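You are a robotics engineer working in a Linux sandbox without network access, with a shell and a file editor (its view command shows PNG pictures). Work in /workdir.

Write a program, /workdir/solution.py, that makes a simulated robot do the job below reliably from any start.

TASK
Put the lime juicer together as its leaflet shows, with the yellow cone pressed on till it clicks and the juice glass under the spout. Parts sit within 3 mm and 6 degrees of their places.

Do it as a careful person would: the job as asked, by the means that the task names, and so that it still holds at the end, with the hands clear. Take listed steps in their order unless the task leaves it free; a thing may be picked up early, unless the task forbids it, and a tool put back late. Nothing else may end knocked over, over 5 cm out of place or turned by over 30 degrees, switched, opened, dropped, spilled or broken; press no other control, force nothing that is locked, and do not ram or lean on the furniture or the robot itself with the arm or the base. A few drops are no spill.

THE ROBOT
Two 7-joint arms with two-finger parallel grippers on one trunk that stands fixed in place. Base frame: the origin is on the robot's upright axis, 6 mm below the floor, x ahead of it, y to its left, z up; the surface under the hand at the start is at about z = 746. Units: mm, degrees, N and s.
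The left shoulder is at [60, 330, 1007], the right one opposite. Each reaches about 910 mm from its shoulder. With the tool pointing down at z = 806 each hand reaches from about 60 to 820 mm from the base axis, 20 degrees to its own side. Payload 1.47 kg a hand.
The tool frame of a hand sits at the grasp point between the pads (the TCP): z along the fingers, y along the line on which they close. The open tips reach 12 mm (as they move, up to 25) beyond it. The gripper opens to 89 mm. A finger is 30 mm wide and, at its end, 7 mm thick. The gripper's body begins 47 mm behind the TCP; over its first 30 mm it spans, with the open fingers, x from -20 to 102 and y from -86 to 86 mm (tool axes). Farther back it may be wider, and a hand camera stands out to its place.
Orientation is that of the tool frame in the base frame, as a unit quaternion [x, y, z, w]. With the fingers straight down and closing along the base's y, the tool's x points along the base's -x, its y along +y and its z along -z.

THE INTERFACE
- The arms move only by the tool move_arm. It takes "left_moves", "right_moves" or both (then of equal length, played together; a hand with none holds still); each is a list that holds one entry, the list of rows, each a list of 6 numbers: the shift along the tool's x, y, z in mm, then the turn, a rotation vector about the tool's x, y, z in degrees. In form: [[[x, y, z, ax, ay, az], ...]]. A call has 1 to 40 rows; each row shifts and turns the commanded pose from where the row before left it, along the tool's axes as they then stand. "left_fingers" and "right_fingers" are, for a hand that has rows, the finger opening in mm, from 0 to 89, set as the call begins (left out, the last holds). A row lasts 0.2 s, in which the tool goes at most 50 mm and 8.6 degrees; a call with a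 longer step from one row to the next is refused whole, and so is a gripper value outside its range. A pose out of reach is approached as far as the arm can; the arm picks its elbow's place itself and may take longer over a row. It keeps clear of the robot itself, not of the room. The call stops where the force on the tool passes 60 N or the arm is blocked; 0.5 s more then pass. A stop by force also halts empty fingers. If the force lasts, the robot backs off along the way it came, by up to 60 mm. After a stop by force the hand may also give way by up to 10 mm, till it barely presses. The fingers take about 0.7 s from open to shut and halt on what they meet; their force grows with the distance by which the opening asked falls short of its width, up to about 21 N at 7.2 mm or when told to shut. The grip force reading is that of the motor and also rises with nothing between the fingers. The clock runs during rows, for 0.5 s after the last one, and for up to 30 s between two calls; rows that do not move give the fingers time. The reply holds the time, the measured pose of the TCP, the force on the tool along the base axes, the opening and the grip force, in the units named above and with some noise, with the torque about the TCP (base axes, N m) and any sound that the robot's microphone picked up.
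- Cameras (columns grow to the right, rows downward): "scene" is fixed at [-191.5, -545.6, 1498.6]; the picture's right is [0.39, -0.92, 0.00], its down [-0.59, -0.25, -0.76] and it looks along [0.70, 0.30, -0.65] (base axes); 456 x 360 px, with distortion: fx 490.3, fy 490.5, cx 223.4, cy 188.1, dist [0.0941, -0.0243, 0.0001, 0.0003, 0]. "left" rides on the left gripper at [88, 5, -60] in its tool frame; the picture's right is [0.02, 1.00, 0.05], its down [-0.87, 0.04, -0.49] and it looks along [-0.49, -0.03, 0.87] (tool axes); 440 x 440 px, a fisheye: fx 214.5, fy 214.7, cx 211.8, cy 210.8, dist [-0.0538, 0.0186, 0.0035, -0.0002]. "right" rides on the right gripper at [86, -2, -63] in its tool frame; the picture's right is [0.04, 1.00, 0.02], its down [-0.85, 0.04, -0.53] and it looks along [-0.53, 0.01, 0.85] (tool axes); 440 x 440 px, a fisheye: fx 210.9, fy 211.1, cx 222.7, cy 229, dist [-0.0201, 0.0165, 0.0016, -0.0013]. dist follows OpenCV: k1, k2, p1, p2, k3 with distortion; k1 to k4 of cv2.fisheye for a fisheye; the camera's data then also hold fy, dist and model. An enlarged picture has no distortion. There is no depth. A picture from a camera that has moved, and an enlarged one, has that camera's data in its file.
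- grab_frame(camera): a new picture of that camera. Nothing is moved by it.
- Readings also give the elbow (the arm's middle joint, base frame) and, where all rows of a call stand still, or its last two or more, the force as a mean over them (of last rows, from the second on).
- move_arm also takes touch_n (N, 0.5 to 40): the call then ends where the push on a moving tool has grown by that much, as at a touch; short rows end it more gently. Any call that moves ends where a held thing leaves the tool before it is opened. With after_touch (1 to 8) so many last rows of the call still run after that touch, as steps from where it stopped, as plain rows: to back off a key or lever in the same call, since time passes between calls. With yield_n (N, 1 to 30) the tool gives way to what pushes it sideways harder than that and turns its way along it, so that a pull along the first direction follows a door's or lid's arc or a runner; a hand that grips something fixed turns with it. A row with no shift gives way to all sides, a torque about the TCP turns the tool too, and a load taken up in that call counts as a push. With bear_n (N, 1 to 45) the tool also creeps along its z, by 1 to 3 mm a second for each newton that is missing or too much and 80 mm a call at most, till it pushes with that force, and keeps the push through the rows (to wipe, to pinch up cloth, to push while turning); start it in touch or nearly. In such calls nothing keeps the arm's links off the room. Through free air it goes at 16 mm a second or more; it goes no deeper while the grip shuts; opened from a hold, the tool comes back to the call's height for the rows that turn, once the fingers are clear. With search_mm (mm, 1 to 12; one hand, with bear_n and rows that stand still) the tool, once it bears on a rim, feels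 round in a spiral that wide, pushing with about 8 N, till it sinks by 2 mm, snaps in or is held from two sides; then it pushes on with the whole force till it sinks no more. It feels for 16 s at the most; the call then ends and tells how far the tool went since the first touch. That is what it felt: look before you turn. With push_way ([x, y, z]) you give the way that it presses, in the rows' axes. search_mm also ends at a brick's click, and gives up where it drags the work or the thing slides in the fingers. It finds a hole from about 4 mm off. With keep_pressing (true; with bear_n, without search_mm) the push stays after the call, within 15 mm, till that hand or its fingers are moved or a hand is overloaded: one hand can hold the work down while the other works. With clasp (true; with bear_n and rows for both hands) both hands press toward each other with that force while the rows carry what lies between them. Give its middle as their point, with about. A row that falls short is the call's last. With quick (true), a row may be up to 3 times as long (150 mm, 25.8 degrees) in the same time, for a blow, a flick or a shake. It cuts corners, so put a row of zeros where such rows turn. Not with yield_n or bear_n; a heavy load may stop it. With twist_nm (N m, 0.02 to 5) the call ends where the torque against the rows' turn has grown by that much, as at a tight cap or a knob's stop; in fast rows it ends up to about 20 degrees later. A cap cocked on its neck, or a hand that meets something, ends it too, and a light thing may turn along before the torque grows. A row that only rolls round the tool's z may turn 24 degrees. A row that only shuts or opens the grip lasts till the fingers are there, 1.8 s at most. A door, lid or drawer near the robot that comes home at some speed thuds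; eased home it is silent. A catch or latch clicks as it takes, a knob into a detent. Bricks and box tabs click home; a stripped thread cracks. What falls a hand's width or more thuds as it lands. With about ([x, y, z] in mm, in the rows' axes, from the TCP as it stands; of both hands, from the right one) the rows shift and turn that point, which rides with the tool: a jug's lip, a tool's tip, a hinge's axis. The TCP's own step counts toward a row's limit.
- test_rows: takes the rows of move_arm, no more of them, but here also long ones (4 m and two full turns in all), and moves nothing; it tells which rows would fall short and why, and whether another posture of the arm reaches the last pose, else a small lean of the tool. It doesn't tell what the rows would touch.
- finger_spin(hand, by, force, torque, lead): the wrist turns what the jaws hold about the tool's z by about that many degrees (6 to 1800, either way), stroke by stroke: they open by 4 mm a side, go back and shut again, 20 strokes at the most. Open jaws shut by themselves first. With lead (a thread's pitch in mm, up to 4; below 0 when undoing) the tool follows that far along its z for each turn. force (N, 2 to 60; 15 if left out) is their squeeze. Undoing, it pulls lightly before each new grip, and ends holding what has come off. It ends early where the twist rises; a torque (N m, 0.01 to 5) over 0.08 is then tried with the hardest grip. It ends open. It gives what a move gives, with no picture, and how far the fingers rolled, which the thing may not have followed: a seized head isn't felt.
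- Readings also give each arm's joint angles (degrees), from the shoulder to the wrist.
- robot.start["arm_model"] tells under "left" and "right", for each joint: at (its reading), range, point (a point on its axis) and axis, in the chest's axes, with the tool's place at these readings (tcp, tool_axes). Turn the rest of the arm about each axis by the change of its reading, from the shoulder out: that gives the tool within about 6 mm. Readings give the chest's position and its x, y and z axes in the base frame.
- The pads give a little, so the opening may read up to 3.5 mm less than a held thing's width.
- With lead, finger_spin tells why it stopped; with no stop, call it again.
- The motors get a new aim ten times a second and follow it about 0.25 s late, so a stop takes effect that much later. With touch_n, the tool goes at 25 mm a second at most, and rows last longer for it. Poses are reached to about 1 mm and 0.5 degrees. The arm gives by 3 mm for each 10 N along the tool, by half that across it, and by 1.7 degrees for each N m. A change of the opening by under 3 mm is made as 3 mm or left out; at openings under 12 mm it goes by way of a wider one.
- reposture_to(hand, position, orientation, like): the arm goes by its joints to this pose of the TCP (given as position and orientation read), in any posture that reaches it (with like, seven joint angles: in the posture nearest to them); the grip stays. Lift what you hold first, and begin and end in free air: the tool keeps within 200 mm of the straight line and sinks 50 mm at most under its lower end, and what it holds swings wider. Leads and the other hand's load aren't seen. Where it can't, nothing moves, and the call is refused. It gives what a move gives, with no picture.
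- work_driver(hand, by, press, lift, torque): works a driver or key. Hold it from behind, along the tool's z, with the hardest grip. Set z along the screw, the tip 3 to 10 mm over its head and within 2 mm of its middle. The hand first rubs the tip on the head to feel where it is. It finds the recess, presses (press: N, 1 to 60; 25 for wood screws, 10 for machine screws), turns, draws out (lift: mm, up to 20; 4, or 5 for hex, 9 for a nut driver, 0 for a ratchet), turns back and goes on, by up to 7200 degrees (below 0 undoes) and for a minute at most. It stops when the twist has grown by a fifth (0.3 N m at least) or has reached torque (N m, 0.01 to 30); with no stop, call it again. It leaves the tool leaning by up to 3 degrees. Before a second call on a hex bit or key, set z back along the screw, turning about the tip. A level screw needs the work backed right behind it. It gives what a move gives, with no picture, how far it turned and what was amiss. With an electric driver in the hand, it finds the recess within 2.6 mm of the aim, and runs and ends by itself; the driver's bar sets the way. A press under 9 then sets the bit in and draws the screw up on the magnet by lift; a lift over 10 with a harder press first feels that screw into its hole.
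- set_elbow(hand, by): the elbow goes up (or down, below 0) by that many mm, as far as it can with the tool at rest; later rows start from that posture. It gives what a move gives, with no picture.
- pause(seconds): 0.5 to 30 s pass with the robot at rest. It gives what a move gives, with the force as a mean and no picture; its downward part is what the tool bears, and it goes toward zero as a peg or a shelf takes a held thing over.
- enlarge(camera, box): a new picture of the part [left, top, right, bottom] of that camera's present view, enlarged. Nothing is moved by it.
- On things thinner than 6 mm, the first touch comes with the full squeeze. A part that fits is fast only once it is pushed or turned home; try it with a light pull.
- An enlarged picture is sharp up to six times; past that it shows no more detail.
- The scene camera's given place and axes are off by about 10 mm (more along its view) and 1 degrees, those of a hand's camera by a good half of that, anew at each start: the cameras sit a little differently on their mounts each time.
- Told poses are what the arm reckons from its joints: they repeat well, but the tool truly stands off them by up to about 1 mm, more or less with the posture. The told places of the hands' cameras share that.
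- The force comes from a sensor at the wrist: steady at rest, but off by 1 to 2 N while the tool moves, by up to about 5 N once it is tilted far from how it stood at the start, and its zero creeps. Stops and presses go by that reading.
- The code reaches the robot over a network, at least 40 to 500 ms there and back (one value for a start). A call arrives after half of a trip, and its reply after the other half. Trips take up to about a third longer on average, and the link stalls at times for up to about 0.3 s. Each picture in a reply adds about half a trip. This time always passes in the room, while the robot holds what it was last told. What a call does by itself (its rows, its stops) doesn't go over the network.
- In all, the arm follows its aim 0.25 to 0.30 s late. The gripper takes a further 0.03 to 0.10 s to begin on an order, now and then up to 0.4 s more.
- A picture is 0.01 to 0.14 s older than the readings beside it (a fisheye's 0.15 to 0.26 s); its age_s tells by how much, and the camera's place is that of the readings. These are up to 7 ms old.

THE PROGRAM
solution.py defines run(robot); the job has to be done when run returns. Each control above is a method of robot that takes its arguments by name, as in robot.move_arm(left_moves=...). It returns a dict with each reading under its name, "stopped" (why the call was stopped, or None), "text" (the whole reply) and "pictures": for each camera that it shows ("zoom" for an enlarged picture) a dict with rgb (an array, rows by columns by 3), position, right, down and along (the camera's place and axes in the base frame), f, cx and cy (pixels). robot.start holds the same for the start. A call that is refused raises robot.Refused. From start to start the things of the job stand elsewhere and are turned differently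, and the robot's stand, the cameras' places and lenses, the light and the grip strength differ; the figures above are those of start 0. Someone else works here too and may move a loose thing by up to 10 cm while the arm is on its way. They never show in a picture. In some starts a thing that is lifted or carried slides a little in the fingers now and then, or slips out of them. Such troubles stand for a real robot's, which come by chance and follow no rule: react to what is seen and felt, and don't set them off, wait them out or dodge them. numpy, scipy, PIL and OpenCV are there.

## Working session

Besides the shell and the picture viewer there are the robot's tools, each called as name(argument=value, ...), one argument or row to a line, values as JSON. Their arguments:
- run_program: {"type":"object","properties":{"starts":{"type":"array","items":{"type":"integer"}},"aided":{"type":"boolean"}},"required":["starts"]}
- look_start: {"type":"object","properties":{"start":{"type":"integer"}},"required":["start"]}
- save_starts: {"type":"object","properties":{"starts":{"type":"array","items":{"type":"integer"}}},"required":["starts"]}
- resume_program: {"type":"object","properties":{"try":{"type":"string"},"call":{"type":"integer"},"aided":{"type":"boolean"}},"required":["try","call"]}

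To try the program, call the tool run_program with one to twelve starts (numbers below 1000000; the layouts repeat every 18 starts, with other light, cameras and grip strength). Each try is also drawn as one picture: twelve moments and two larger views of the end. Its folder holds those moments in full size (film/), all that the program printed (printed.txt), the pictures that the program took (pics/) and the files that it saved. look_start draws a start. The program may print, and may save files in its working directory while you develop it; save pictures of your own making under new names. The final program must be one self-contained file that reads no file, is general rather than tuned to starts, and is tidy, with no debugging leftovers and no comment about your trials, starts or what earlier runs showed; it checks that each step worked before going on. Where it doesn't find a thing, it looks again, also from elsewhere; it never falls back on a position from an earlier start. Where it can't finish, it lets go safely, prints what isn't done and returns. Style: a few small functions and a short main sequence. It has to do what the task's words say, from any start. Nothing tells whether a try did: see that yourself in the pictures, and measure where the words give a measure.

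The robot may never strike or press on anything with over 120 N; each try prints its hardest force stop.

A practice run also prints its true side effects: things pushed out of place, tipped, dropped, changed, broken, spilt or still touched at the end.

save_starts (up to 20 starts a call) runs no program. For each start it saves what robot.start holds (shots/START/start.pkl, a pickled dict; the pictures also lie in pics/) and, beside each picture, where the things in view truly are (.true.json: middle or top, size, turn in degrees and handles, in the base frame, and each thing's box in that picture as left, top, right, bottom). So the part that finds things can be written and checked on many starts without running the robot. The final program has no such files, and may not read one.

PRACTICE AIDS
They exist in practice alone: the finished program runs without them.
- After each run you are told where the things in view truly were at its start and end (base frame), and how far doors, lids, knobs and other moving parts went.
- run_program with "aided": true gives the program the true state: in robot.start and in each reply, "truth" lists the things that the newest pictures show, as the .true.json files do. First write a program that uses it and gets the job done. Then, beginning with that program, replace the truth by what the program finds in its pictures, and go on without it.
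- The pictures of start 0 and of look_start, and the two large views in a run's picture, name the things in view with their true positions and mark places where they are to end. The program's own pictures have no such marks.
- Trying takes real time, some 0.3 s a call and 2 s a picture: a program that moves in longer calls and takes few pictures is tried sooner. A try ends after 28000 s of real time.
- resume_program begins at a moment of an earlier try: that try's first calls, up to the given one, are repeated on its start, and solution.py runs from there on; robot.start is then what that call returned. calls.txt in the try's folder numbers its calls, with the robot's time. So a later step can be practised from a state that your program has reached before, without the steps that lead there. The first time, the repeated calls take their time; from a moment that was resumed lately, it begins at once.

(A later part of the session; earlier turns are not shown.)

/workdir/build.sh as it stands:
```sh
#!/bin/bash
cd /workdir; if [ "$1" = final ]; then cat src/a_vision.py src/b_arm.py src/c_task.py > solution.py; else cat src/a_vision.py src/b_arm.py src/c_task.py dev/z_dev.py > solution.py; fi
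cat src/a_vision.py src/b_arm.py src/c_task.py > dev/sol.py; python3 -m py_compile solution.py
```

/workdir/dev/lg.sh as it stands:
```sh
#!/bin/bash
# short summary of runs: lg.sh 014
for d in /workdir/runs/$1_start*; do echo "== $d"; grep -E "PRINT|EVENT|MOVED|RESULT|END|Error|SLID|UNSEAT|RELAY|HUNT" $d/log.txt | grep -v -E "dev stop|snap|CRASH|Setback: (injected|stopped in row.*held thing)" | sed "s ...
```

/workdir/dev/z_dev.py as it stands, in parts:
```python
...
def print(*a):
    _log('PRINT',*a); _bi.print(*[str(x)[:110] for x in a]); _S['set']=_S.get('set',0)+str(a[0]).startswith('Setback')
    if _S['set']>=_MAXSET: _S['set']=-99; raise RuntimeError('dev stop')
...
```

View /workdir/runs/031_start101/film.png

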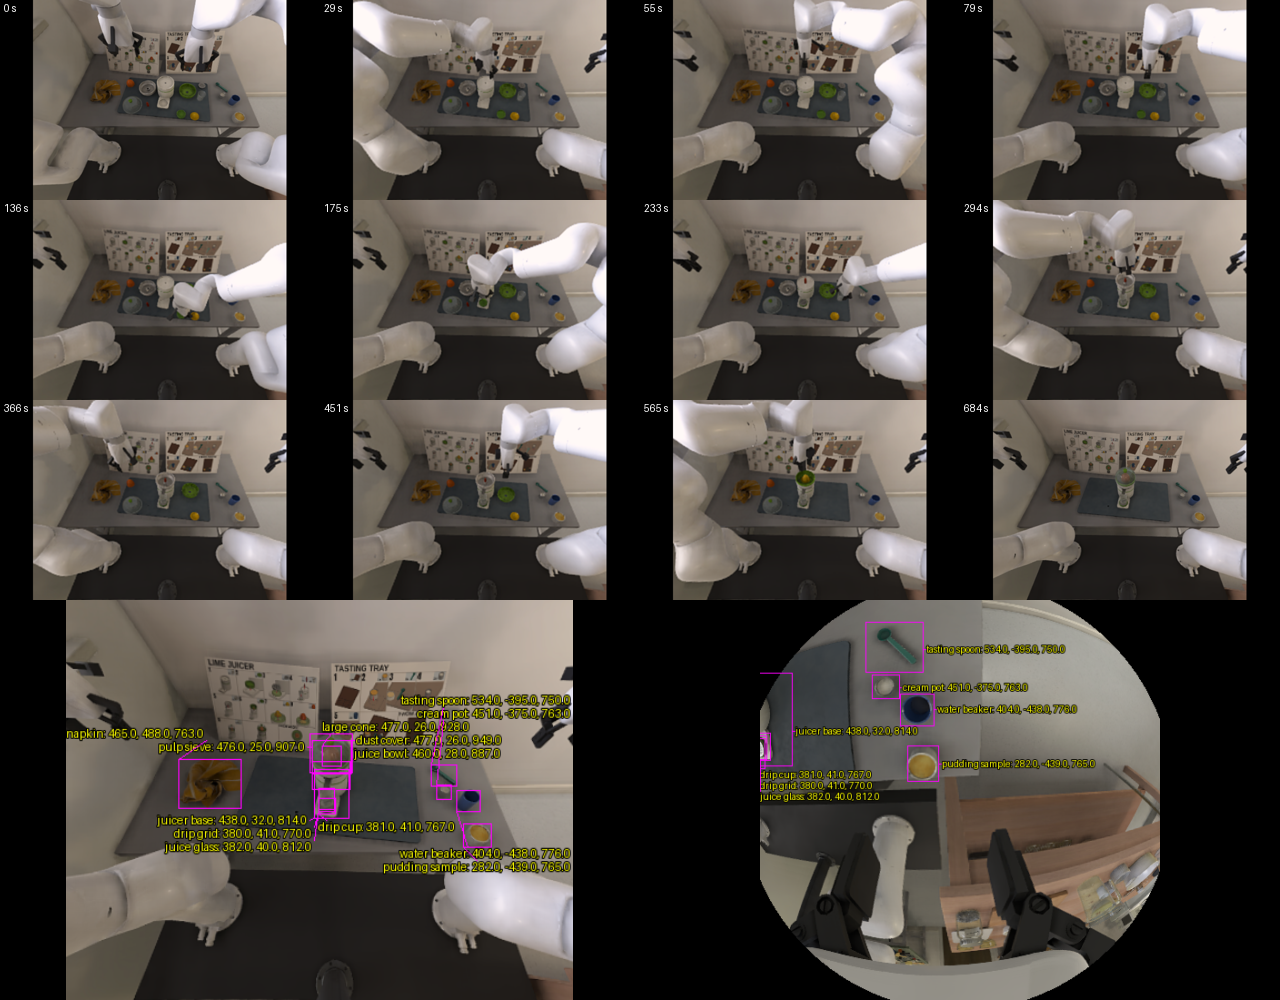

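```bash
cd /workdir && cat > dev/meas.py <<'EOF'
# stdin lines: start | base | cup | grid | glass | spindle or - | bowl | sieve | large | cover | small   (x y z yaw each)
import sys,numpy as np
N='cup grid glass spindle bowl sieve orange cover yellow'.split()
X=[96.45,96.45,96.45,0,15.5,0,0,0,0]; Z=np.array([5.9+7.8,9.9+6.9,23.7+34.45,99.9+30.15,113.3+19.75,138.2+14.9,149.3+24.7,159.9+35.65,146.1+19.25])-60.15
P=[0,180,0,90,360,0,0,0,0]
for l in sys.stdin:
    f=[x.split() for x in l.split('|')]; b=np.array(f[1],float); ps=[None if p==['-'] else np.array(p,float) for p in f[2:]]
    k=[i for i,p in enumerate(ps) if p is not None]
    s,z0=np.polyfit([0,*Z[k]],[b[2],*[ps[i][2] for i in k]],1)
    a=np.radians(b[3]-90); u=np.array([np.cos(a),np.sin(a)]); o=[]; m=0
    for i in k:
        e=ps[i][:3]-np.r_[b[:2]+u*s*(X[i]-38.9),z0+s*Z[i]]; y=(ps[i][3]-b[3]+P[i]/2)%P[i]-P[i]/2 if P[i] else None
        o.append(f"{N[i]} {np.linalg.norm(e):.1f}"+(f"/{y:.0f}°" if P[i] else '')); m=max(m,np.linalg.norm(e)/3,abs(y or 0)/6)
    print(f[0][0],'OK ' if m<=1 else 'BAD',f's={s:.3f}',' '.join(o))
EOF
python3 dev/meas.py <<'EOF'
100|524 17 812 -97|469 25 767 111|468 25 770 83|469 25 810 0|561 12 880 81|546 13 883 -98|561 12 903 0|561 12 923 0|560 13 944 0|561 12 915 0
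101|438 32 814 -98|381 41 767 0|380 41 770 -98|382 40 812 0|477 26 884 81|460 28 887 -97|476 25 907 0|477 26 928 0|477 26 949 0|477 26 919 0
102|456 -148 799 -112|406 -127 754 0|406 -128 757 -113|407 -127 796 0|491 -161 865 -18|478 -156 868 -112|493 -161 887 0|492 -162 907 0|492 -160 928 0|491 -162 899 0
104|512 -3 809 -90|454 -3 763 0|453 -2 766 91|453 -3 807 0|551 -3 879 -91|534 -4 883 -89|550 -4 903 0|551 -3 924 0|551 -3 945 0|551 -3 915 0
107|556 -106 801 -98|502 -99 757 0|502 -99 760 82|503 -98 799 0|594 -111 867 80|578 -110 871 -98|593 -112 890 0|594 -111 909 0|594 -112 930 0|594 -111 901 0
117|492 20 805 -97|435 27 758 0|435 28 761 82|435 27 802 0|-|514 16 878 -96|530 14 898 0|530 14 919 0|530 14 941 0|530 15 910 0
EOF
```

```text
100 OK  s=0.975 cup 1.4 grid 1.2/0° glass 1.4 spindle 0.8/-2° bowl 1.4/-1° sieve 0.8 orange 0.7 cover 1.7 yellow 0.8
101 OK  s=1.002 cup 1.0 grid 1.4/0° glass 1.1 spindle 0.7/-1° bowl 1.4/1° sieve 1.7 orange 0.7 cover 0.8 yellow 0.7
102 OK  s=0.955 cup 1.1 grid 1.1/-1° glass 2.1 spindle 1.1/4° bowl 1.3/0° sieve 2.7 orange 1.6 cover 2.5 yellow 0.6
104 OK  s=1.004 cup 0.4 grid 1.6/1° glass 1.3 spindle 0.5/-1° bowl 1.9/1° sieve 1.5 orange 0.3 cover 0.3 yellow 0.1
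107 OK  s=0.951 cup 0.7 grid 0.7/0° glass 1.3 spindle 1.5/-2° bowl 1.1/0° sieve 1.1 orange 1.4 cover 1.6 yellow 1.4
117 OK  s=1.005 cup 0.5 grid 1.0/-1° glass 0.7 bowl 1.8/1° sieve 1.5 orange 1.5 cover 1.5 yellow 0.9
```

run_program(
  starts=[216,235,254,273,292,311,330,349],
)

```text
start 216: the program ran to its end; ended at 600 s after 247 calls; force stops 0; side effects: none; picture: runs/032_start216/film.png
truly, at the start (base frame, mm): juicer base middle [443.0, -185.0, 816.0], turned -114.0 degrees; drip cup middle [315.0, -228.0, 764.0], turned -173.0 degrees; drip grid middle [514.0, -455.0, 763.0], turned 159.0 degrees; juice glass middle [360.0, -431.0, 791.0], turned 39.0 degrees; drive spindle middle [408.0, -41.0, 779.0], turned -15.0 degrees; juice bowl middle [567.0, -49.0, 776.0], turned -72.0 degrees; pulp sieve middle [499.0, -357.0, 771.0], turned 85.0 degrees; large cone middle [290.0, -365.0, 781.0], turned 35.0 degrees; dust cover middle [436.0, 64.0, 792.0], turned 47.0 degrees; small cone middle [641.0, 47.0, 775.0], turned 26.0 degrees; water beaker middle [346.0, -529.0, 777.0], turned -135.0 degrees; draining board middle [463.0, -170.0, 751.0], turned -106.0 degrees; pudding sample middle [257.0, -578.0, 767.0], turned -105.0 degrees; cream pot middle [417.0, -628.0, 765.0], turned -128.0 degrees; juicer leaflet middle [828.0, -20.0, 875.0], turned -104.0 degrees; tasting spoon middle [480.0, -628.0, 752.0], turned -157.0 degrees
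truly, at the end (base frame, mm): juicer base middle [443.0, -185.0, 816.0], turned -114.0 degrees; drip cup middle [392.0, -161.0, 770.0], turned 179.0 degrees; drip grid middle [390.0, -160.0, 773.0], turned -114.0 degrees; juice glass middle [390.0, -162.0, 814.0], turned 64.0 degrees; drive spindle middle [479.0, -201.0, 886.0], turned -25.0 degrees; juice bowl middle [465.0, -195.0, 889.0], turned -113.0 degrees; pulp sieve middle [479.0, -201.0, 909.0], turned 106.0 degrees; large cone middle [480.0, -201.0, 930.0], turned 57.0 degrees; dust cover middle [478.0, -201.0, 952.0], turned 19.0 degrees; small cone middle [479.0, -201.0, 921.0], turned 8.0 degrees; water beaker middle [346.0, -529.0, 777.0], turned -135.0 degrees; cream pot middle [417.0, -628.0, 765.0], turned -128.0 degrees; pudding sample middle [257.0, -578.0, 767.0], turned -105.0 degrees; tasting spoon middle [480.0, -628.0, 752.0], turned -157.0 degrees; napkin middle [638.0, 268.0, 765.0], its own corners [[658.0, 333.0, 747.0], [543.0, 266.0, 750.0], [592.0, 149.0, 747.0], [742.0, 324.0, 748.0]], 29% lying open
Setback: stopped in row 11 (right hand): the held thing left the tool; the commanded pose is now the measured one.
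The juicer is together.

start 235: the program ran to its end; ended at 570 s after 260 calls; force stops 0; side effects: none; picture: runs/032_start235/film.png
truly, at the start (base frame, mm): juicer base middle [588.0, 15.0, 817.0], turned -98.0 degrees; drip cup middle [471.0, -147.0, 766.0], turned -88.0 degrees; drip grid middle [709.0, -248.0, 765.0], turned -90.0 degrees; juice glass middle [584.0, -264.0, 792.0], turned 139.0 degrees; drive spindle middle [489.0, 86.0, 781.0], turned 95.0 degrees; juice bowl middle [641.0, 151.0, 778.0], turned -38.0 degrees; pulp sieve middle [681.0, -139.0, 773.0], turned -20.0 degrees; large cone middle [663.0, 262.0, 783.0], turned 143.0 degrees; dust cover middle [492.0, 197.0, 793.0], turned 149.0 degrees; small cone middle [496.0, -223.0, 777.0], turned 68.0 degrees; pudding sample middle [510.0, -388.0, 768.0], turned -92.0 degrees; water beaker middle [583.0, -411.0, 777.0], turned -98.0 degrees; draining board middle [585.0, -13.0, 753.0], turned -85.0 degrees; cream pot middle [681.0, -423.0, 766.0], turned -66.0 degrees
truly, at the end (base frame, mm): juicer base middle [588.0, 15.0, 817.0], turned -98.0 degrees; drip cup middle [532.0, 23.0, 772.0], turned -71.0 degrees; drip grid middle [531.0, 23.0, 775.0], turned -96.0 degrees; juice glass middle [532.0, 22.0, 815.0], turned -180.0 degrees; drive spindle middle [626.0, 9.0, 886.0], turned 82.0 degrees; juice bowl middle [610.0, 11.0, 889.0], turned -97.0 degrees; pulp sieve middle [625.0, 9.0, 909.0], turned -23.0 degrees; large cone middle [627.0, 9.0, 929.0], turned 120.0 degrees; dust cover middle [626.0, 9.0, 950.0], turned 133.0 degrees; small cone middle [626.0, 9.0, 921.0], turned 86.0 degrees; pudding sample middle [510.0, -388.0, 768.0], turned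 -92.0 degrees; water beaker middle [583.0, -411.0, 777.0], turned -98.0 degrees; napkin middle [606.0, 497.0, 768.0], its own corners [[604.0, 566.0, 749.0], [517.0, 465.0, 752.0], [600.0, 369.0, 749.0], [687.0, 583.0, 751.0]], 29% lying open; sugar jar middle [-52.0, -549.0, 965.0], turned -106.0 degrees
Setback: stopped in row 8 (left hand): the held thing left the tool; the commanded pose is now the measured one.
The juicer is together.

start 254: the program ran to its end; ended at 534 s after 257 calls; force stops 0; side effects: none; picture: runs/032_start254/film.png
truly, at the start (base frame, mm): juicer base middle [508.0, -41.0, 805.0], turned -59.0 degrees; drip cup middle [430.0, -171.0, 754.0], turned -80.0 degrees; drip grid middle [669.0, -249.0, 753.0], turned 90.0 degrees; juice glass middle [557.0, -290.0, 780.0], turned 173.0 degrees; drive spindle middle [420.0, 59.0, 769.0], turned 101.0 degrees; juice bowl middle [555.0, 138.0, 766.0], turned -125.0 degrees; pulp sieve middle [617.0, -144.0, 761.0], turned -73.0 degrees; large cone middle [463.0, -278.0, 770.0], turned -99.0 degrees; dust cover middle [409.0, 182.0, 781.0], turned -79.0 degrees; small cone middle [581.0, 267.0, 765.0], turned -128.0 degrees; water beaker middle [474.0, -403.0, 767.0], turned -77.0 degrees; cream pot middle [549.0, -398.0, 755.0], turned -50.0 degrees; draining board middle [525.0, -28.0, 742.0], turned -79.0 degrees; pudding sample middle [419.0, -501.0, 757.0], turned -50.0 degrees
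truly, at the end (base frame, mm): juicer base middle [508.0, -41.0, 805.0], turned -59.0 degrees; drip cup middle [458.0, -70.0, 760.0], turned -93.0 degrees; drip grid middle [457.0, -70.0, 762.0], turned 123.0 degrees; juice glass middle [460.0, -70.0, 803.0], turned -127.0 degrees; drive spindle middle [541.0, -22.0, 873.0], turned 120.0 degrees; juice bowl middle [528.0, -29.0, 876.0], turned -58.0 degrees; pulp sieve middle [541.0, -21.0, 895.0], turned -54.0 degrees; large cone middle [541.0, -21.0, 915.0], turned -69.0 degrees; dust cover middle [541.0, -22.0, 936.0], turned -99.0 degrees; small cone middle [541.0, -22.0, 907.0], turned -159.0 degrees; pudding sample middle [419.0, -501.0, 757.0], turned -50.0 degrees; napkin middle [470.0, 432.0, 756.0], its own corners [[465.0, 501.0, 737.0], [383.0, 395.0, 740.0], [471.0, 305.0, 737.0], [546.0, 522.0, 739.0]], 29% lying open; water beaker middle [474.0, -403.0, 767.0], turned -77.0 degrees; cream pot middle [549.0, -398.0, 755.0], turned -50.0 degrees
Setback: stopped in row 6 (right hand): the held thing left the tool; the commanded pose is now the measured one.
The juicer is together.

start 273: the program ran to its end; ended at 481 s after 214 calls; force stops 0; side effects: none; picture: runs/032_start273/film.png
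truly, at the start (base frame, mm): juicer base middle [548.0, -352.0, 811.0], turned -138.0 degrees; drip cup middle [388.0, -354.0, 759.0], turned 24.0 degrees; drip grid middle [435.0, -611.0, 758.0], turned 37.0 degrees; juice glass middle [380.0, -519.0, 785.0], turned -123.0 degrees; drive spindle middle [550.0, -221.0, 774.0], turned -128.0 degrees; juice bowl middle [702.0, -313.0, 771.0], turned -82.0 degrees; pulp sieve middle [522.0, -504.0, 766.0], turned -81.0 degrees; large cone middle [339.0, -444.0, 776.0], turned -39.0 degrees; dust cover middle [627.0, -121.0, 786.0], turned -97.0 degrees; small cone middle [801.0, -209.0, 770.0], turned -164.0 degrees; draining board middle [545.0, -359.0, 747.0], turned -131.0 degrees; pudding sample middle [235.0, -573.0, 761.0], turned -119.0 degrees; cream pot middle [385.0, -692.0, 759.0], turned -77.0 degrees; water beaker middle [248.0, -666.0, 771.0], turned -150.0 degrees; tasting tray leaflet middle [717.0, -668.0, 867.0], turned -122.0 degrees; tasting spoon middle [451.0, -758.0, 747.0], turned -109.0 degrees
truly, at the end (base frame, mm): juicer base middle [548.0, -352.0, 811.0], turned -138.0 degrees; drip cup middle [510.0, -311.0, 765.0], turned 77.0 degrees; drip grid middle [510.0, -310.0, 768.0], turned 45.0 degrees; juice glass middle [510.0, -311.0, 809.0], turned -99.0 degrees; drive spindle middle [574.0, -380.0, 879.0], turned -140.0 degrees; juice bowl middle [564.0, -369.0, 883.0], turned -137.0 degrees; pulp sieve middle [576.0, -381.0, 902.0], turned -68.0 degrees; large cone middle [575.0, -381.0, 923.0], turned -26.0 degrees; dust cover middle [575.0, -381.0, 944.0], turned -123.0 degrees; small cone middle [574.0, -380.0, 914.0], turned -180.0 degrees; pudding sample middle [235.0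, -573.0, 761.0], turned -119.0 degrees; cream pot middle [385.0, -692.0, 759.0], turned -77.0 degrees; water beaker middle [248.0, -666.0, 771.0], turned -150.0 degrees; draining board middle [545.0, -359.0, 747.0], turned -131.0 degrees; tasting spoon middle [451.0, -758.0, 747.0], turned -109.0 degrees
Setback: the juice glass is not where it should be.
The juicer is together.

start 292: the program ran to its end; ended at 479 s after 219 calls; force stops 0; side effects: none; picture: runs/032_start292/film.png
truly, at the start (base frame, mm): juicer base middle [510.0, -17.0, 818.0], turned -71.0 degrees; drip cup middle [387.0, -134.0, 765.0], turned -66.0 degrees; drip grid middle [634.0, -261.0, 764.0], turned 118.0 degrees; juice glass middle [531.0, -242.0, 792.0], turned -137.0 degrees; drive spindle middle [425.0, 102.0, 781.0], turned 89.0 degrees; juice bowl middle [576.0, 140.0, 777.0], turned -59.0 degrees; pulp sieve middle [609.0, -166.0, 772.0], turned -50.0 degrees; large cone middle [418.0, -210.0, 782.0], turned -150.0 degrees; dust cover middle [429.0, 218.0, 793.0], turned -16.0 degrees; small cone middle [618.0, 256.0, 777.0], turned 32.0 degrees; water beaker middle [492.0, -371.0, 776.0], turned -104.0 degrees; pudding sample middle [394.0, -423.0, 767.0], turned -131.0 degrees; draining board middle [517.0, -3.0, 752.0], turned -88.0 degrees; cream pot middle [575.0, -360.0, 765.0], turned -47.0 degrees; tasting spoon middle [638.0, -424.0, 753.0], turned -116.0 degrees; napkin middle [575.0, 483.0, 767.0], its own corners [[577.0, 552.0, 748.0], [484.0, 456.0, 751.0], [562.0, 356.0, 748.0], [661.0, 564.0, 750.0]], 29% lying open
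truly, at the end (base frame, mm): juicer base middle [511.0, -17.0, 818.0], turned -71.0 degrees; drip cup middle [456.0, -36.0, 771.0], turned -109.0 degrees; drip grid middle [457.0, -37.0, 774.0], turned 109.0 degrees; juice glass middle [457.0, -35.0, 815.0], turned -90.0 degrees; drive spindle middle [548.0, -4.0, 887.0], turned 109.0 degrees; juice bowl middle [532.0, -9.0, 891.0], turned -70.0 degrees; pulp sieve middle [548.0, -4.0, 910.0], turned -33.0 degrees; large cone middle [549.0, -5.0, 931.0], turned -133.0 degrees; dust cover middle [548.0, -5.0, 953.0], turned -39.0 degrees; small cone middle [548.0, -4.0, 923.0], turned 9.0 degrees; pudding sample middle [394.0, -423.0, 767.0], turned -131.0 degrees; water beaker middle [492.0, -371.0, 776.0], turned -104.0 degrees; napkin middle [575.0, 483.0, 767.0], its own corners [[577.0, 552.0, 748.0], [484.0, 456.0, 751.0], [562.0, 356.0, 748.0], [661.0, 564.0, 750.0]], 29% lying open; lid middle [-13.0, -531.0, 1016.0], turned -81.0 degrees; sugar jar middle [-13.0, -531.0, 964.0], turned -81.0 degrees; cream pot middle [575.0, -360.0, 765.0], turned -47.0 degrees
The juicer is together.

start 311: the program ran to its end; ended at 439 s after 230 calls; force stops 0; side effects: none; picture: runs/032_start311/film.png
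truly, at the start (base frame, mm): juicer base middle [535.0, 35.0, 802.0], turned -79.0 degrees; drip cup middle [427.0, -78.0, 749.0], turned 76.0 degrees; drip grid middle [686.0, -215.0, 748.0], turned -1.0 degrees; juice glass middle [555.0, -189.0, 776.0], turned 152.0 degrees; drive spindle middle [444.0, 159.0, 765.0], turned 96.0 degrees; juice bowl middle [617.0, 187.0, 761.0], turned 169.0 degrees; pulp sieve middle [651.0, -70.0, 756.0], turned 104.0 degrees; large cone middle [464.0, -160.0, 766.0], turned -27.0 degrees; dust cover middle [438.0, 271.0, 777.0], turned -143.0 degrees; small cone middle [610.0, 353.0, 761.0], turned 158.0 degrees; draining board middle [544.0, 59.0, 736.0], turned -84.0 degrees
truly, at the end (base frame, mm): juicer base middle [535.0, 35.0, 802.0], turned -79.0 degrees; drip cup middle [479.0, 23.0, 755.0], turned 82.0 degrees; drip grid middle [479.0, 24.0, 758.0], turned 101.0 degrees; juice glass middle [480.0, 24.0, 800.0], turned -172.0 degrees; drive spindle middle [573.0, 42.0, 872.0], turned 100.0 degrees; juice bowl middle [559.0, 39.0, 876.0], turned -78.0 degrees; pulp sieve middle [573.0, 42.0, 896.0], turned 119.0 degrees; large cone middle [574.0, 42.0, 917.0], turned -11.0 degrees; dust cover middle [575.0, 43.0, 939.0], turned -167.0 degrees; small cone middle [573.0, 42.0, 909.0], turned 124.0 degrees; napkin middle [461.0, 538.0, 751.0], its own corners [[450.0, 606.0, 732.0], [378.0, 494.0, 735.0], [474.0, 411.0, 732.0], [529.0, 635.0, 734.0]], 29% lying open; pudding sample middle [453.0, -393.0, 752.0], turned -39.0 degrees; water beaker middle [541.0, -373.0, 762.0], turned -81.0 degrees; lid middle [-33.0, -628.0, 1000.0], turned -109.0 degrees; cream pot middle [608.0, -307.0, 750.0], turned -96.0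 degrees
The juicer is together.

start 330: the program ran to its end; ended at 413 s after 218 calls; force stops 0; side effects: none; picture: runs/032_start330/film.png
truly, at the start (base frame, mm): juicer base middle [568.0, 25.0, 810.0], turned -108.0 degrees; drip cup middle [446.0, -73.0, 760.0], turned 56.0 degrees; drip grid middle [623.0, -260.0, 759.0], turned 146.0 degrees; juice glass middle [495.0, -202.0, 785.0], turned 159.0 degrees; drive spindle middle [485.0, 147.0, 775.0], turned 172.0 degrees; juice bowl middle [642.0, 155.0, 771.0], turned -29.0 degrees; pulp sieve middle [589.0, -125.0, 767.0], turned 5.0 degrees; large cone middle [422.0, -169.0, 776.0], turned 35.0 degrees; dust cover middle [486.0, 257.0, 786.0], turned -168.0 degrees; small cone middle [709.0, 267.0, 771.0], turned -49.0 degrees; draining board middle [556.0, 33.0, 748.0], turned -97.0 degrees; pudding sample middle [389.0, -415.0, 764.0], turned -101.0 degrees; napkin middle [563.0, 485.0, 762.0], its own corners [[564.0, 554.0, 744.0], [473.0, 456.0, 747.0], [553.0, 358.0, 744.0], [647.0, 568.0, 745.0]], 29% lying open
truly, at the end (base frame, mm): juicer base middle [568.0, 25.0, 810.0], turned -108.0 degrees; drip cup middle [516.0, 41.0, 766.0], turned 65.0 degrees; drip grid middle [516.0, 40.0, 768.0], turned -108.0 degrees; juice glass middle [515.0, 41.0, 808.0], turned 179.0 degrees; drive spindle middle [604.0, 13.0, 877.0], turned 160.0 degrees; juice bowl middle [589.0, 18.0, 880.0], turned -108.0 degrees; pulp sieve middle [603.0, 13.0, 899.0], turned 16.0 degrees; large cone middle [604.0, 14.0, 919.0], turned 54.0 degrees; dust cover middle [604.0, 13.0, 939.0], turned 172.0 degrees; small cone middle [604.0, 13.0, 911.0], turned -79.0 degrees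; pudding sample middle [389.0, -415.0, 764.0], turned -101.0 degrees; water beaker middle [511.0, -455.0, 774.0], turned -114.0 degrees; napkin middle [563.0, 485.0, 762.0], its own corners [[564.0, 554.0, 744.0], [473.0, 456.0, 747.0], [553.0, 358.0, 744.0], [647.0, 568.0, 745.0]], 29% lying open; cream pot middle [598.0, -421.0, 762.0], turned -55.0 degrees
The juicer is together.

start 349: the program ran to its end; ended at 637 s after 329 calls; force stops 0; side effects: none; picture: runs/032_start349/film.png
truly, at the start (base frame, mm): juicer base middle [517.0, 57.0, 807.0], turned -79.0 degrees; drip cup middle [409.0, -51.0, 755.0], turned 164.0 degrees; drip grid middle [647.0, -165.0, 754.0], turned -158.0 degrees; juice glass middle [551.0, -188.0, 782.0], turned -178.0 degrees; drive spindle middle [395.0, 167.0, 770.0], turned 102.0 degrees; juice bowl middle [536.0, 251.0, 767.0], turned 66.0 degrees; pulp sieve middle [600.0, -62.0, 762.0], turned -147.0 degrees; large cone middle [412.0, -148.0, 772.0], turned 149.0 degrees; dust cover middle [374.0, 271.0, 783.0], turned 159.0 degrees; small cone middle [559.0, 379.0, 766.0], turned 47.0 degrees; draining board middle [505.0, 78.0, 742.0], turned -78.0 degrees; napkin middle [474.0, 549.0, 756.0], its own corners [[467.0, 618.0, 737.0], [389.0, 509.0, 740.0], [481.0, 422.0, 737.0], [547.0, 642.0, 739.0]], 29% lying open; pudding sample middle [441.0, -382.0, 756.0], turned -33.0 degrees
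truly, at the end (base frame, mm): juicer base middle [517.0, 57.0, 807.0], turned -79.0 degrees; drip cup middle [461.0, 46.0, 760.0], turned 162.0 degrees; drip grid middle [460.0, 46.0, 763.0], turned -78.0 degrees; juice glass middle [460.0, 46.0, 805.0], turned -137.0 degrees; juice bowl middle [539.0, 61.0, 881.0], turned -78.0 degrees; pulp sieve middle [555.0, 66.0, 901.0], turned -138.0 degrees; large cone middle [555.0, 65.0, 922.0], turned 176.0 degrees; dust cover middle [555.0, 67.0, 944.0], turned 134.0 degrees; small cone middle [555.0, 65.0, 914.0], turned 15.0 degrees; pudding sample middle [441.0, -382.0, 756.0], turned -33.0 degrees; napkin middle [474.0, 549.0, 756.0], its own corners [[467.0, 618.0, 737.0], [389.0, 509.0, 740.0], [481.0, 422.0, 737.0], [547.0, 642.0, 739.0]], 29% lying open; water beaker middle [528.0, -352.0, 766.0], turned -83.0 degrees; lid middle [-23.0, -556.0, 1006.0], turned -61.0 degrees; sugar jar middle [-23.0, -556.0, 953.0], turned -61.0 degrees
Setback: stopped in row 13 (right hand): the held thing left the tool; the commanded pose is now the measured one.
Setback: the dust cover did not meet its seat.
Setback: the dust cover did not meet its seat.
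The juicer is together.
```

```bash
cd /workdir && python3 dev/meas.py <<'EOF'
216|443 -185 816 -114|392 -161 770 0|390 -160 773 -114|390 -162 814 0|479 -201 886 -25|465 -195 889 -113|479 -201 909 0|480 -201 930 0|478 -201 952 0|479 -201 921 0
235|588 15 817 -98|532 23 772 0|531 23 775 -96|532 22 815 0|626 9 886 82|610 11 889 -97|625 9 909 0|627 9 929 0|626 9 950 0|626 9 921 0
254|508 -41 805 -59|458 -70 760 0|457 -70 762 123|460 -70 803 0|541 -22 873 120|528 -29 876 -58|541 -21 895 0|541 -21 915 0|541 -22 936 0|541 -22 907 0
273|548 -352 811 -138|510 -311 765 0|510 -310 768 45|510 -311 809 0|574 -380 879 -140|564 -369 883 -137|576 -381 902 0|575 -381 923 0|575 -381 944 0|574 -380 914 0
292|511 -17 818 -71|456 -36 771 0|457 -37 774 109|457 -35 815 0|548 -4 887 109|532 -9 891 -70|548 -4 910 0|549 -5 931 0|548 -5 953 0|548 -4 923 0
311|535 35 802 -79|479 23 755 0|479 24 758 101|480 24 800 0|573 42 872 100|559 39 876 -78|573 42 896 0|574 42 917 0|575 43 939 0|573 42 909 0
330|568 25 810 -108|516 41 766 0|516 40 768 -108|515 41 808 0|604 13 877 160|589 18 880 -108|603 13 899 0|604 14 919 0|604 13 939 0|604 13 911 0
349|517 57 807 -79|461 46 760 0|460 46 763 -78|460 46 805 0|-|539 61 881 -78|555 66 901 0|555 65 922 0|555 67 944 0|555 65 914 0
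EOF
awk 'NR>=205' runs/032_start349/calls.txt | cut -c1-110 | paste -sd' ' | fold -w 220; ls runs/032_start349/pics | grep png | tail -32 | paste -sd' '
```

```text
216 OK  s=1.000 cup 1.7 grid 1.7/0° glass 0.6 spindle 0.5/-1° bowl 0.8/1° sieve 0.5 orange 1.5 cover 0.7 yellow 0.6
235 OK  s=0.982 cup 0.3 grid 1.1/2° glass 1.0 spindle 0.7/0° bowl 1.1/1° sieve 1.1 orange 1.4 cover 0.8 yellow 0.8
254 BAD s=0.971 cup 2.1 grid 3.2/2° glass 0.3 spindle 0.8/-1° bowl 0.7/1° sieve 0.8 orange 0.9 cover 0.8 yellow 0.8
273 OK  s=0.984 cup 1.1 grid 0.2/3° glass 1.1 spindle 0.8/-2° bowl 0.8/1° sieve 2.5 orange 1.5 cover 1.5 yellow 0.6
292 OK  s=1.000 cup 0.6 grid 1.3/0° glass 1.0 spindle 0.5/0° bowl 1.4/1° sieve 0.6 orange 1.4 cover 0.7 yellow 0.5
311 OK  s=1.012 cup 1.5 grid 1.2/0° glass 2.2 spindle 1.1/-1° bowl 0.9/1° sieve 0.8 orange 0.6 cover 1.4 yellow 1.0
330 OK  s=0.957 cup 1.2 grid 2.1/0° glass 1.2 spindle 0.8/-2° bowl 0.4/0° sieve 0.6 orange 0.8 cover 1.0 yellow 0.9
349 OK  s=1.013 cup 1.2 grid 0.3/1° glass 0.2 bowl 1.4/1° sieve 1.6 orange 0.9 cover 2.6 yellow 0.9
205 384.3 s reposture_to 206 384.4 s grab_frame 207 387.7 s reposture_to 208 391.4 s reposture_to 209 391.4 s grab_frame 210 396.9 s reposture_to 211 396.9 s grab_frame 212 407.9 s reposture_to 213 411.2 s reposture_to 2
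14 411.2 s enlarge 215 413.8 s reposture_to 216 413.9 s enlarge 217 416.4 s reposture_to 218 416.4 s enlarge 219 419.0 s reposture_to 220 419.0 s enlarge 221 423.8 s reposture_to 222 426.2 s reposture_to 223 428.2 s move
_arm 224 428.2 s enlarge 225 429.3 s move_arm 226 434.6 s move_arm 227 436.0 s move_arm 228 441.1 s move_arm 229 441.2 s enlarge 230 442.4 s move_arm 231 442.5 s enlarge 232 444.0 s move_arm 233 448.6 s move_arm 234 450.
3 s move_arm 235 452.5 s move_arm 236 452.5 s enlarge 237 454.1 s move_arm 238 458.2 s reposture_to 239 459.9 s move_arm 240 460.1 s enlarge 241 462.5 s move_arm 242 465.0 s reposture_to 243 467.0 s move_arm 244 467.0 s 
enlarge 245 468.1 s move_arm 246 470.9 s move_arm 247 472.4 s move_arm 248 477.7 s move_arm 249 477.8 s enlarge 250 479.0 s move_arm 251 479.1 s enlarge 252 480.9 s move_arm 253 485.7 s move_arm 254 486.8 s move_arm 255 
492.3 s move_arm 256 495.2 s move_arm 257 496.3 s move_arm 258 497.9 s move_arm 259 499.9 s move_arm 260 502.6 s reposture_to 261 504.2 s move_arm 262 504.2 s enlarge 263 506.8 s reposture_to 264 506.9 s enlarge 265 509.
4 s reposture_to 266 509.4 s enlarge 267 512.0 s reposture_to 268 512.0 s enlarge 269 521.9 s reposture_to 270 523.7 s move_arm 271 523.7 s enlarge 272 526.1 s move_arm 273 528.7 s reposture_to 274 530.7 s move_arm 275 5
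30.7 s enlarge 276 531.8 s move_arm 277 534.5 s move_arm 278 536.2 s move_arm 279 541.5 s move_arm 280 541.6 s enlarge 281 542.9 s move_arm 282 542.9 s enlarge 283 544.6 s move_arm 284 549.4 s move_arm 285 550.5 s move_a
rm 286 556.0 s move_arm 287 558.8 s move_arm 288 559.9 s move_arm 289 561.5 s move_arm 290 563.5 s move_arm 291 566.2 s reposture_to 292 567.8 s move_arm 293 567.9 s enlarge 294 570.4 s reposture_to 295 570.5 s enlarge 2
96 573.0 s reposture_to 297 573.1 s enlarge 298 575.6 s reposture_to 299 575.7 s enlarge 300 585.9 s reposture_to 301 587.6 s move_arm 302 587.7 s enlarge 303 590.1 s move_arm 304 592.6 s reposture_to 305 594.6 s move_ar
m 306 594.7 s enlarge 307 595.7 s move_arm 308 598.5 s move_arm 309 600.2 s move_arm 310 605.5 s move_arm 311 605.6 s enlarge 312 606.9 s move_arm 313 606.9 s enlarge 314 608.6 s move_arm 315 613.5 s move_arm 316 614.7 s
 move_arm 317 616.2 s move_arm 318 616.4 s enlarge 319 617.5 s move_arm 320 619.8 s reposture_to 321 621.5 s move_arm 322 621.6 s enlarge 323 624.1 s reposture_to 324 624.2 s enlarge 325 626.8 s reposture_to 326 626.8 s 
enlarge 327 629.4 s reposture_to 328 629.4 s enlarge 329 637.3 s reposture_to
252_zoom.png 254_zoom.png 257_zoom.png 261_zoom.png 267_zoom.png 269_zoom.png 274_zoom.png 278_zoom.png 283_zoom.png 288_zoom.png 290_zoom.png 302_zoom.png 304_zoom.png 306_zoom.png 308_zoom.png 312_zoom.png 316_zoom.png 321_zoom.png 323_zoom.png 335_zoom.png 337_zoom.png 339_zoom.png 341_zoom.png 345_zoom.png 349_zoom.png 354_zoom.png 356_zoom.png 361_zoom.png 366_zoom.png 368_zoom.png 370_zoom.png 372_zoom.png
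```

```bash
cd /workdir && python3 - <<'EOF'
from PIL import Image, ImageDraw
fs=[267,269,274,288,290,323,356,361]
W=Image.new('RGB',(1400,700))
for i,f in enumerate(fs):
    im=Image.open(f'runs/032_start349/pics/{f}_zoom.png').convert('RGB').resize((350,350)); ImageDraw.Draw(im).text((4,4),str(f),fill='red'); W.paste(im,(i%4*350,i//4*350))
W.save('/tmp/o.png')
EOF
./build.sh
```

```text
(no output)
```

View /tmp/o.png

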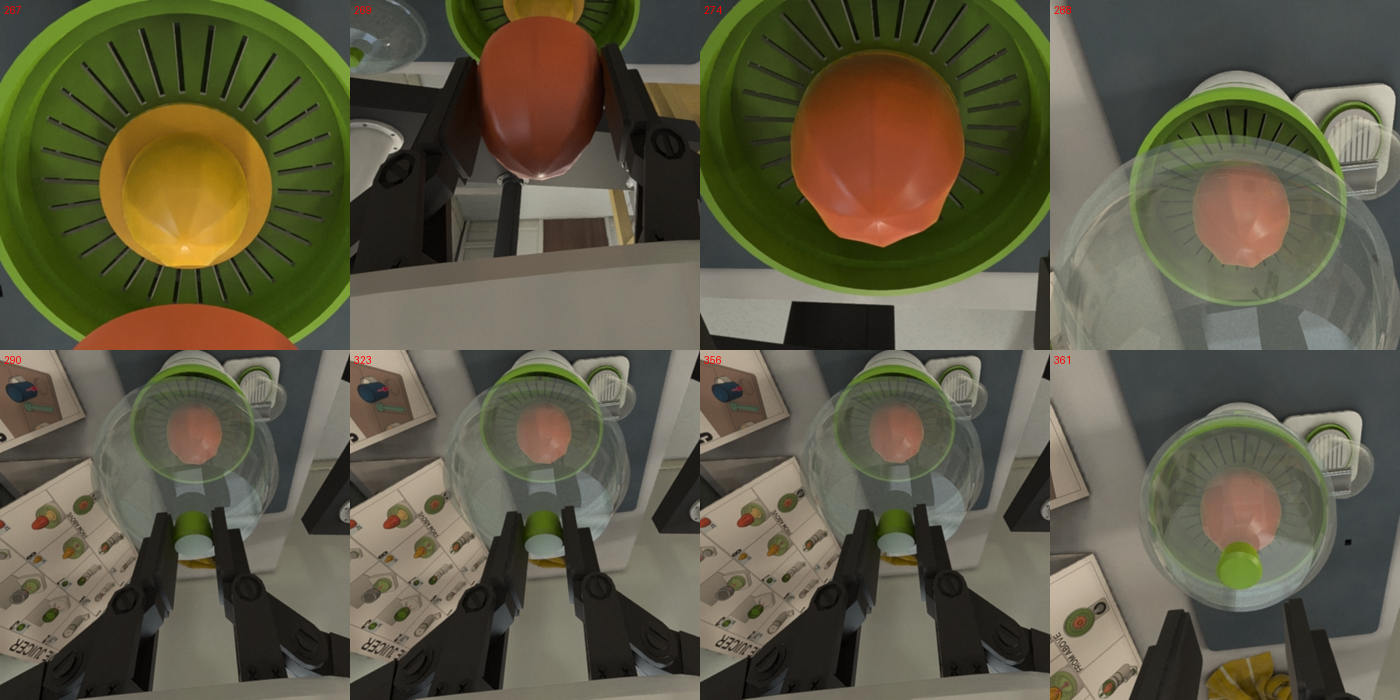

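run_program(
  starts=[349,254],
  aided=true,
)

```text
start 349: the program ran to its end; ended at 428 s after 224 calls; force stops 0; side effects: none; picture: runs/033_start349/film.png
truly, at the start (base frame, mm): juicer base middle [517.0, 57.0, 807.0], turned -79.0 degrees; drip cup middle [409.0, -51.0, 755.0], turned 164.0 degrees; drip grid middle [647.0, -165.0, 754.0], turned -158.0 degrees; juice glass middle [551.0, -188.0, 782.0], turned -178.0 degrees; drive spindle middle [395.0, 167.0, 770.0], turned 102.0 degrees; juice bowl middle [536.0, 251.0, 767.0], turned 66.0 degrees; pulp sieve middle [600.0, -62.0, 762.0], turned -147.0 degrees; large cone middle [412.0, -148.0, 772.0], turned 149.0 degrees; dust cover middle [374.0, 271.0, 783.0], turned 159.0 degrees; small cone middle [559.0, 379.0, 766.0], turned 47.0 degrees; draining board middle [505.0, 78.0, 742.0], turned -78.0 degrees; napkin middle [474.0, 549.0, 756.0], its own corners [[467.0, 618.0, 737.0], [389.0, 509.0, 740.0], [481.0, 422.0, 737.0], [547.0, 642.0, 739.0]], 29% lying open; pudding sample middle [441.0, -382.0, 756.0], turned -33.0 degrees
truly, at the end (base frame, mm): juicer base middle [517.0, 57.0, 807.0], turned -79.0 degrees; drip cup middle [460.0, 47.0, 760.0], turned 156.0 degrees; drip grid middle [459.0, 47.0, 763.0], turned -78.0 degrees; juice glass middle [461.0, 47.0, 805.0], turned -140.0 degrees; juice bowl middle [540.0, 63.0, 881.0], turned -78.0 degrees; pulp sieve middle [555.0, 67.0, 901.0], turned -138.0 degrees; large cone middle [555.0, 65.0, 922.0], turned 158.0 degrees; dust cover middle [555.0, 68.0, 944.0], turned 137.0 degrees; pudding sample middle [441.0, -382.0, 756.0], turned -33.0 degrees; napkin middle [474.0, 549.0, 756.0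], its own corners [[467.0, 618.0, 737.0], [389.0, 509.0, 740.0], [481.0, 422.0, 737.0], [547.0, 642.0, 739.0]], 29% lying open; water beaker middle [528.0, -352.0, 766.0], turned -83.0 degrees; lid middle [-23.0, -556.0, 1006.0], turned -61.0 degrees; sugar jar middle [-23.0, -556.0, 953.0], turned -61.0 degrees
Setback: stopped in row 16 (left hand): the held thing left the tool; the commanded pose is now the measured o
The juicer is together.

start 254: the program ran to its end; ended at 455 s after 226 calls; force stops 0; side effects: none; picture: runs/033_start254/film.png
truly, at the start (base frame, mm): juicer base middle [508.0, -41.0, 805.0], turned -59.0 degrees; drip cup middle [430.0, -171.0, 754.0], turned -80.0 degrees; drip grid middle [669.0, -249.0, 753.0], turned 90.0 degrees; juice glass middle [557.0, -290.0, 780.0], turned 173.0 degrees; drive spindle middle [420.0, 59.0, 769.0], turned 101.0 degrees; juice bowl middle [555.0, 138.0, 766.0], turned -125.0 degrees; pulp sieve middle [617.0, -144.0, 761.0], turned -73.0 degrees; large cone middle [463.0, -278.0, 770.0], turned -99.0 degrees; dust cover middle [409.0, 182.0, 781.0], turned -79.0 degrees; small cone middle [581.0, 267.0, 765.0], turned -128.0 degrees; water beaker middle [474.0, -403.0, 767.0], turned -77.0 degrees; cream pot middle [549.0, -398.0, 755.0], turned -50.0 degrees; draining board middle [525.0, -28.0, 742.0], turned -79.0 degrees; pudding sample middle [419.0, -501.0, 757.0], turned -50.0 degrees
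truly, at the end (base frame, mm): juicer base middle [508.0, -41.0, 805.0], turned -59.0 degrees; drip cup middle [461.0, -70.0, 760.0], turned -91.0 degrees; drip grid middle [460.0, -70.0, 762.0], turned 124.0 degrees; juice glass middle [461.0, -70.0, 803.0], turned -127.0 degrees; juice bowl middle [528.0, -29.0, 876.0], turned -59.0 degrees; pulp sieve middle [541.0, -21.0, 895.0], turned -64.0 degrees; large cone middle [541.0, -22.0, 915.0], turned -69.0 degrees; dust cover middle [540.0, -22.0, 936.0], turned -99.0 degrees; small cone middle [541.0, -22.0, 907.0], turned -159.0 degrees; pudding sample middle [419.0, -501.0, 757.0], turned -50.0 degrees; napkin middle [470.0, 432.0, 756.0], its own corners [[465.0, 501.0, 737.0], [383.0, 395.0, 740.0], [471.0, 305.0, 737.0], [546.0, 522.0, 739.0]], 29% lying open; water beaker middle [474.0, -403.0, 767.0], turned -77.0 degrees; cream pot middle [549.0, -398.0, 755.0], turned -50.0 degrees
The juicer is together.
```

```bash
cd /workdir && dev/lg.sh 033 200; grep -E "spot (juice bowl|pulp)|lowered (juice bowl|pulp)|seated (juice bowl|pulp)|in_hand (juice bowl|pulp)" runs/033_start349/log.txt | cut -c1-190; n=$(grep -n "PLAN dust" runs/033_start349/log.txt | head -1 | cut -d: -f1); tail -n +$n runs/033_start349/log.txt | head -32 | sed 's/ j \[.*//' | cut -c1-200
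```

```text
== /workdir/runs/033_start254
[223 454s] PRINT The juicer is together.
[226 454s] RESULT OK cup 1.0 grid 0.9/3 spindle 0.8/-1 glass 1.0 bowl 0.6/0 sieve 0.9 cone 0.8 cone 1.0 cover 0.9
[226 454s] END cpu 56 views 58 low elbow 1184.8
== /workdir/runs/033_start349
[50 125s] EVENT ['heard: thud', 'stopped in row 16 (left hand): the held thing left the tool
[72 163s] SLID drip grid v23 slid/firm/used [0.87, 0.81, 0.87] change [-0.8  0.1  1.7 -0.2 -0.5  0.2] [458.9  46.1 789.8] h10.4 t0.6 ERR [ 0.9  0.  -1.2] yaw 0.4 truetilt 0
[144 287s] SLID pulp sieve v40 slid/firm/used [0.78, 0.7, 0.78] change [-1.6 -0.9  0.4 -0.2  0.3 -0. ] [553.6  64.6 930.6] h20.4 t0.6 ERR [-1.6 -0.3 -0.4] yaw 0.0 truetilt 0
[162 318s] SLID yellow cone v44 slid/firm/used [0.69, 0.63, 0.69] change [-0.4 -0.2  1.9  0.4 -0.3 -0. ] [554.9  64.9 929.9] h-19.1 t0.4 ERR [-1.1  0.8 -1.7] yaw 0.0 truetilt 0
[204 395s] SLID dust cover v53 slid/firm/used [0.49, 0.31, 0.49] change [ 7.3 -0.1  4.4 -0.1 -5.6  0. ] [554.4  64.4 965.1] h-9.4 t5.8 ERR [-0.9 -3.1 -4.2] yaw 0.0 truetilt 0
[206 402s] TRUTH MOVED pulp sieve [556.0, 64.0, 901.0] [555.0, 68.0, 902.0] yaw -137.0 -138.0 tilt 1
[221 427s] PRINT The juicer is together.
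[224 427s] RESULT BAD 1 cup 1.1 grid 1.5/1 spindle 0.8/-5 glass 1.5 bowl 1.8/1 sieve 2.6 cone 1.1 cone 0.7 cover 3.6
[224 427s] END cpu 58 views 59 low elbow 1190.0
[120 242s]  spot juice bowl v34 score 0.94 [521.2 257.8 746.9] h-23.8 t0.0 ERR [-0.6  0.4 -0.2] yaw 0.2 truetilt 0
[127 257s]  in_hand juice bowl v36 slid/firm/used [0.61, 0.59, 0.59] change [-0.   0.   0.   0.1 -0.   0.5] [554.4  64.7 931.5] h-170.3 t0.3 ERR [0.  0.1 0.4] yaw -0.3 truetilt 0
[129 264s]  lowered juice bowl tries 1 [-0.6 -0.4  0.6]
[132 268s]  spot juice bowl v37 score 0.77 [554.5  64.6 861. ] h-169.5 t0.1 ERR [ 0.2  0.6 -0.1] yaw -0.5 truetilt 0
[132 268s]  seated juice bowl [ 0.5 -0.4 -0. ] t0.1
[137 276s]  spot pulp sieve v38 score 0.92 [598.9 -63.5 746.9] h11.8 t0.0 ERR [-1.1 -1.5 -0.1] yaw 0.0 truetilt 0
[142 285s]  spot juice bowl v39 score 0.82 [553.7  64.4 861. ] h-169.5 t0.1 ERR [-0.6  0.4 -0.1] yaw -0.5 truetilt 0
[147 294s]  lowered pulp sieve tries 1 [ 2.5 -0.5  1.1]
[150 296s]  spot pulp sieve v41 score 0.91 [555.9  63.9 886.1] h20.4 t0.2 ERR [-0.2 -1.1  0.1] yaw 0.0 truetilt 0
[150 296s]  seated pulp sieve [-1.8  0.8 -0. ] t0.2
[202 394s]  spot pulp sieve v52 score 0.61 [555.9  64.9 886.1] h20.4 t0.2 ERR [-0.1  0.9  0.1] yaw 0.0 truetilt 0
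[193 375s] PLAN dust cover left cost 0.6 | psi -47 lean 7 str 278 | psi -51 lean 7 str 560 crowd [0. 0.]
[194 379s]    mv l 6 [457.0, 45.9, 1032.5] F [0.4, -0.2, 0.1] o 66.0
[195 381s]    mv l rep [374.9, 268.1, 1031.8] F [0.3, -1.0, 0.6] o 66.0
[196 383s]    mv l 7 [375.1, 268.5, 882.0] F [0.5, -0.6, 0.7] o 39.2
[197 383s]  spot dust cover v51 score 0.82 [373.6 271.5 746.9] h11.8 t0.0 ERR [-0.4  0.5 -0.2] yaw 0.0 truetilt 0
[198 384s]    mv l 2 [374.3, 269.8, 857.3] F [0.8, -1.0, 0.1] o 39.2
[199 387s]    mv l 11 [374.9, 269.3, 831.7] F [0.7, -0.8, 0.2] o 39.2
[200 388s]    mv l 3 [374.8, 269.3, 831.8] F [0.6, -0.7, 0.2] o 23.6
[201 394s]    mv l 23 [554.3, 68.8, 1079.1] F [0.5, -0.7, 0.0] o 23.6
[202 394s]  spot pulp sieve v52 score 0.61 [555.9  64.9 886.1] h20.4 t0.2 ERR [-0.1  0.9  0.1] yaw 0.0 truetilt 0
[203 395s]    mv l 3 [554.9, 61.3, 1054.8] F [0.6, -0.7, 0.4] o 23.6
[204 395s] SLID dust cover v53 slid/firm/used [0.49, 0.31, 0.49] change [ 7.3 -0.1  4.4 -0.1 -5.6  0. ] [554.4  64.4 965.1] h-9.4 t5.8 ERR [-0.9 -3.1 -4.2] yaw 0.0 truetilt 0
[205 397s]    mv l 4 [554.4, 70.5, 1041.0] F [0.6, -0.9, -0.3] o 23.6
[206 402s] TRUTH MOVED pulp sieve [556.0, 64.0, 901.0] [555.0, 68.0, 902.0] yaw -137.0 -138.0 tilt 1
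[206 402s]    mv l 21 [554.5, 69.4, 994.2] F [0.5, -1.1, 0.5] o 23.6
[207 403s]    mv l 3 [553.5, 69.1, 995.2] F [0.7, -0.9, -0.7] o 23.6
[207 403s]  lowered dust cover tries 1 [-0.7 -1.   2.5]
[208 404s]    mv l 3 [553.5, 69.3, 997.4] F [0.6, -0.7, 0.1] o 36.8
[209 406s]    mv l 5 [553.5, 69.9, 1041.3] F [0.7, -0.8, 0.1] o 36.8
[210 406s]  spot dust cover v54 score 0.77 [554.1  67.7 907.9] h-9.4 t0.2 ERR [-0.9 -0.2 -0.2] yaw 0.0 truetilt 0
[210 406s]  seated dust cover [ 0.9 -3.2  0. ] t0.2
[211 407s]    mv l 2 [553.3, 70.8, 1065.2] F [0.9, -1.0, 0.1] o 36.8
[212 409s]    mv l rep [524.7, 58.5, 1064.5] F [0.5, -0.5, -0.1] o 36.8
[213 411s]    mv l 3 [524.6, 58.3, 1064.3] F [0.7, -0.5, 0.0] o 88.8
[215 414s]    mv l rep [524.8, 58.9, 1064.6] F [0.6, -0.8, 0.3] o 88.8
[217 417s]    mv l rep [524.8, 58.6, 1064.7] F [0.8, -0.6, 0.4] o 88.8
[219 419s]    mv l rep [524.7, 58.5, 1064.8] F [0.7, -0.8, -0.1] o 88.8
[220 419s]  search pulp sieve  v55.. 0.47 cpu 2 [555.   64.6 886.2] h20.4 t0.2 ERR [-0.  -2.4  0.2] yaw 0.0 truetilt 0
[220 419s]  search dust cover  v55.. 0.85 cpu 2 [554.   68.  908.1] h-9.4 t0.2 ERR [-0.9  0.2  0. ] yaw 0.0 truetilt 0
[220 419s]  search dust cover  v55.. 0.85 cpu 0 [554.1  68.1 907.9] h-169.4 t0.0 ERR [-0.9  0.1 -0.2] yaw 0.0 truetilt 0
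[220 419s] INSPECT dust cover v55 0.85 [554.1  68.1 907.9] h-169.4 t0.0 ERR [-0.9  0.1 -0.2] yaw 0.0 truetilt 0
[220 419s]  seated dust cover [ 0.9 -3.6  0.4] t0.1
```

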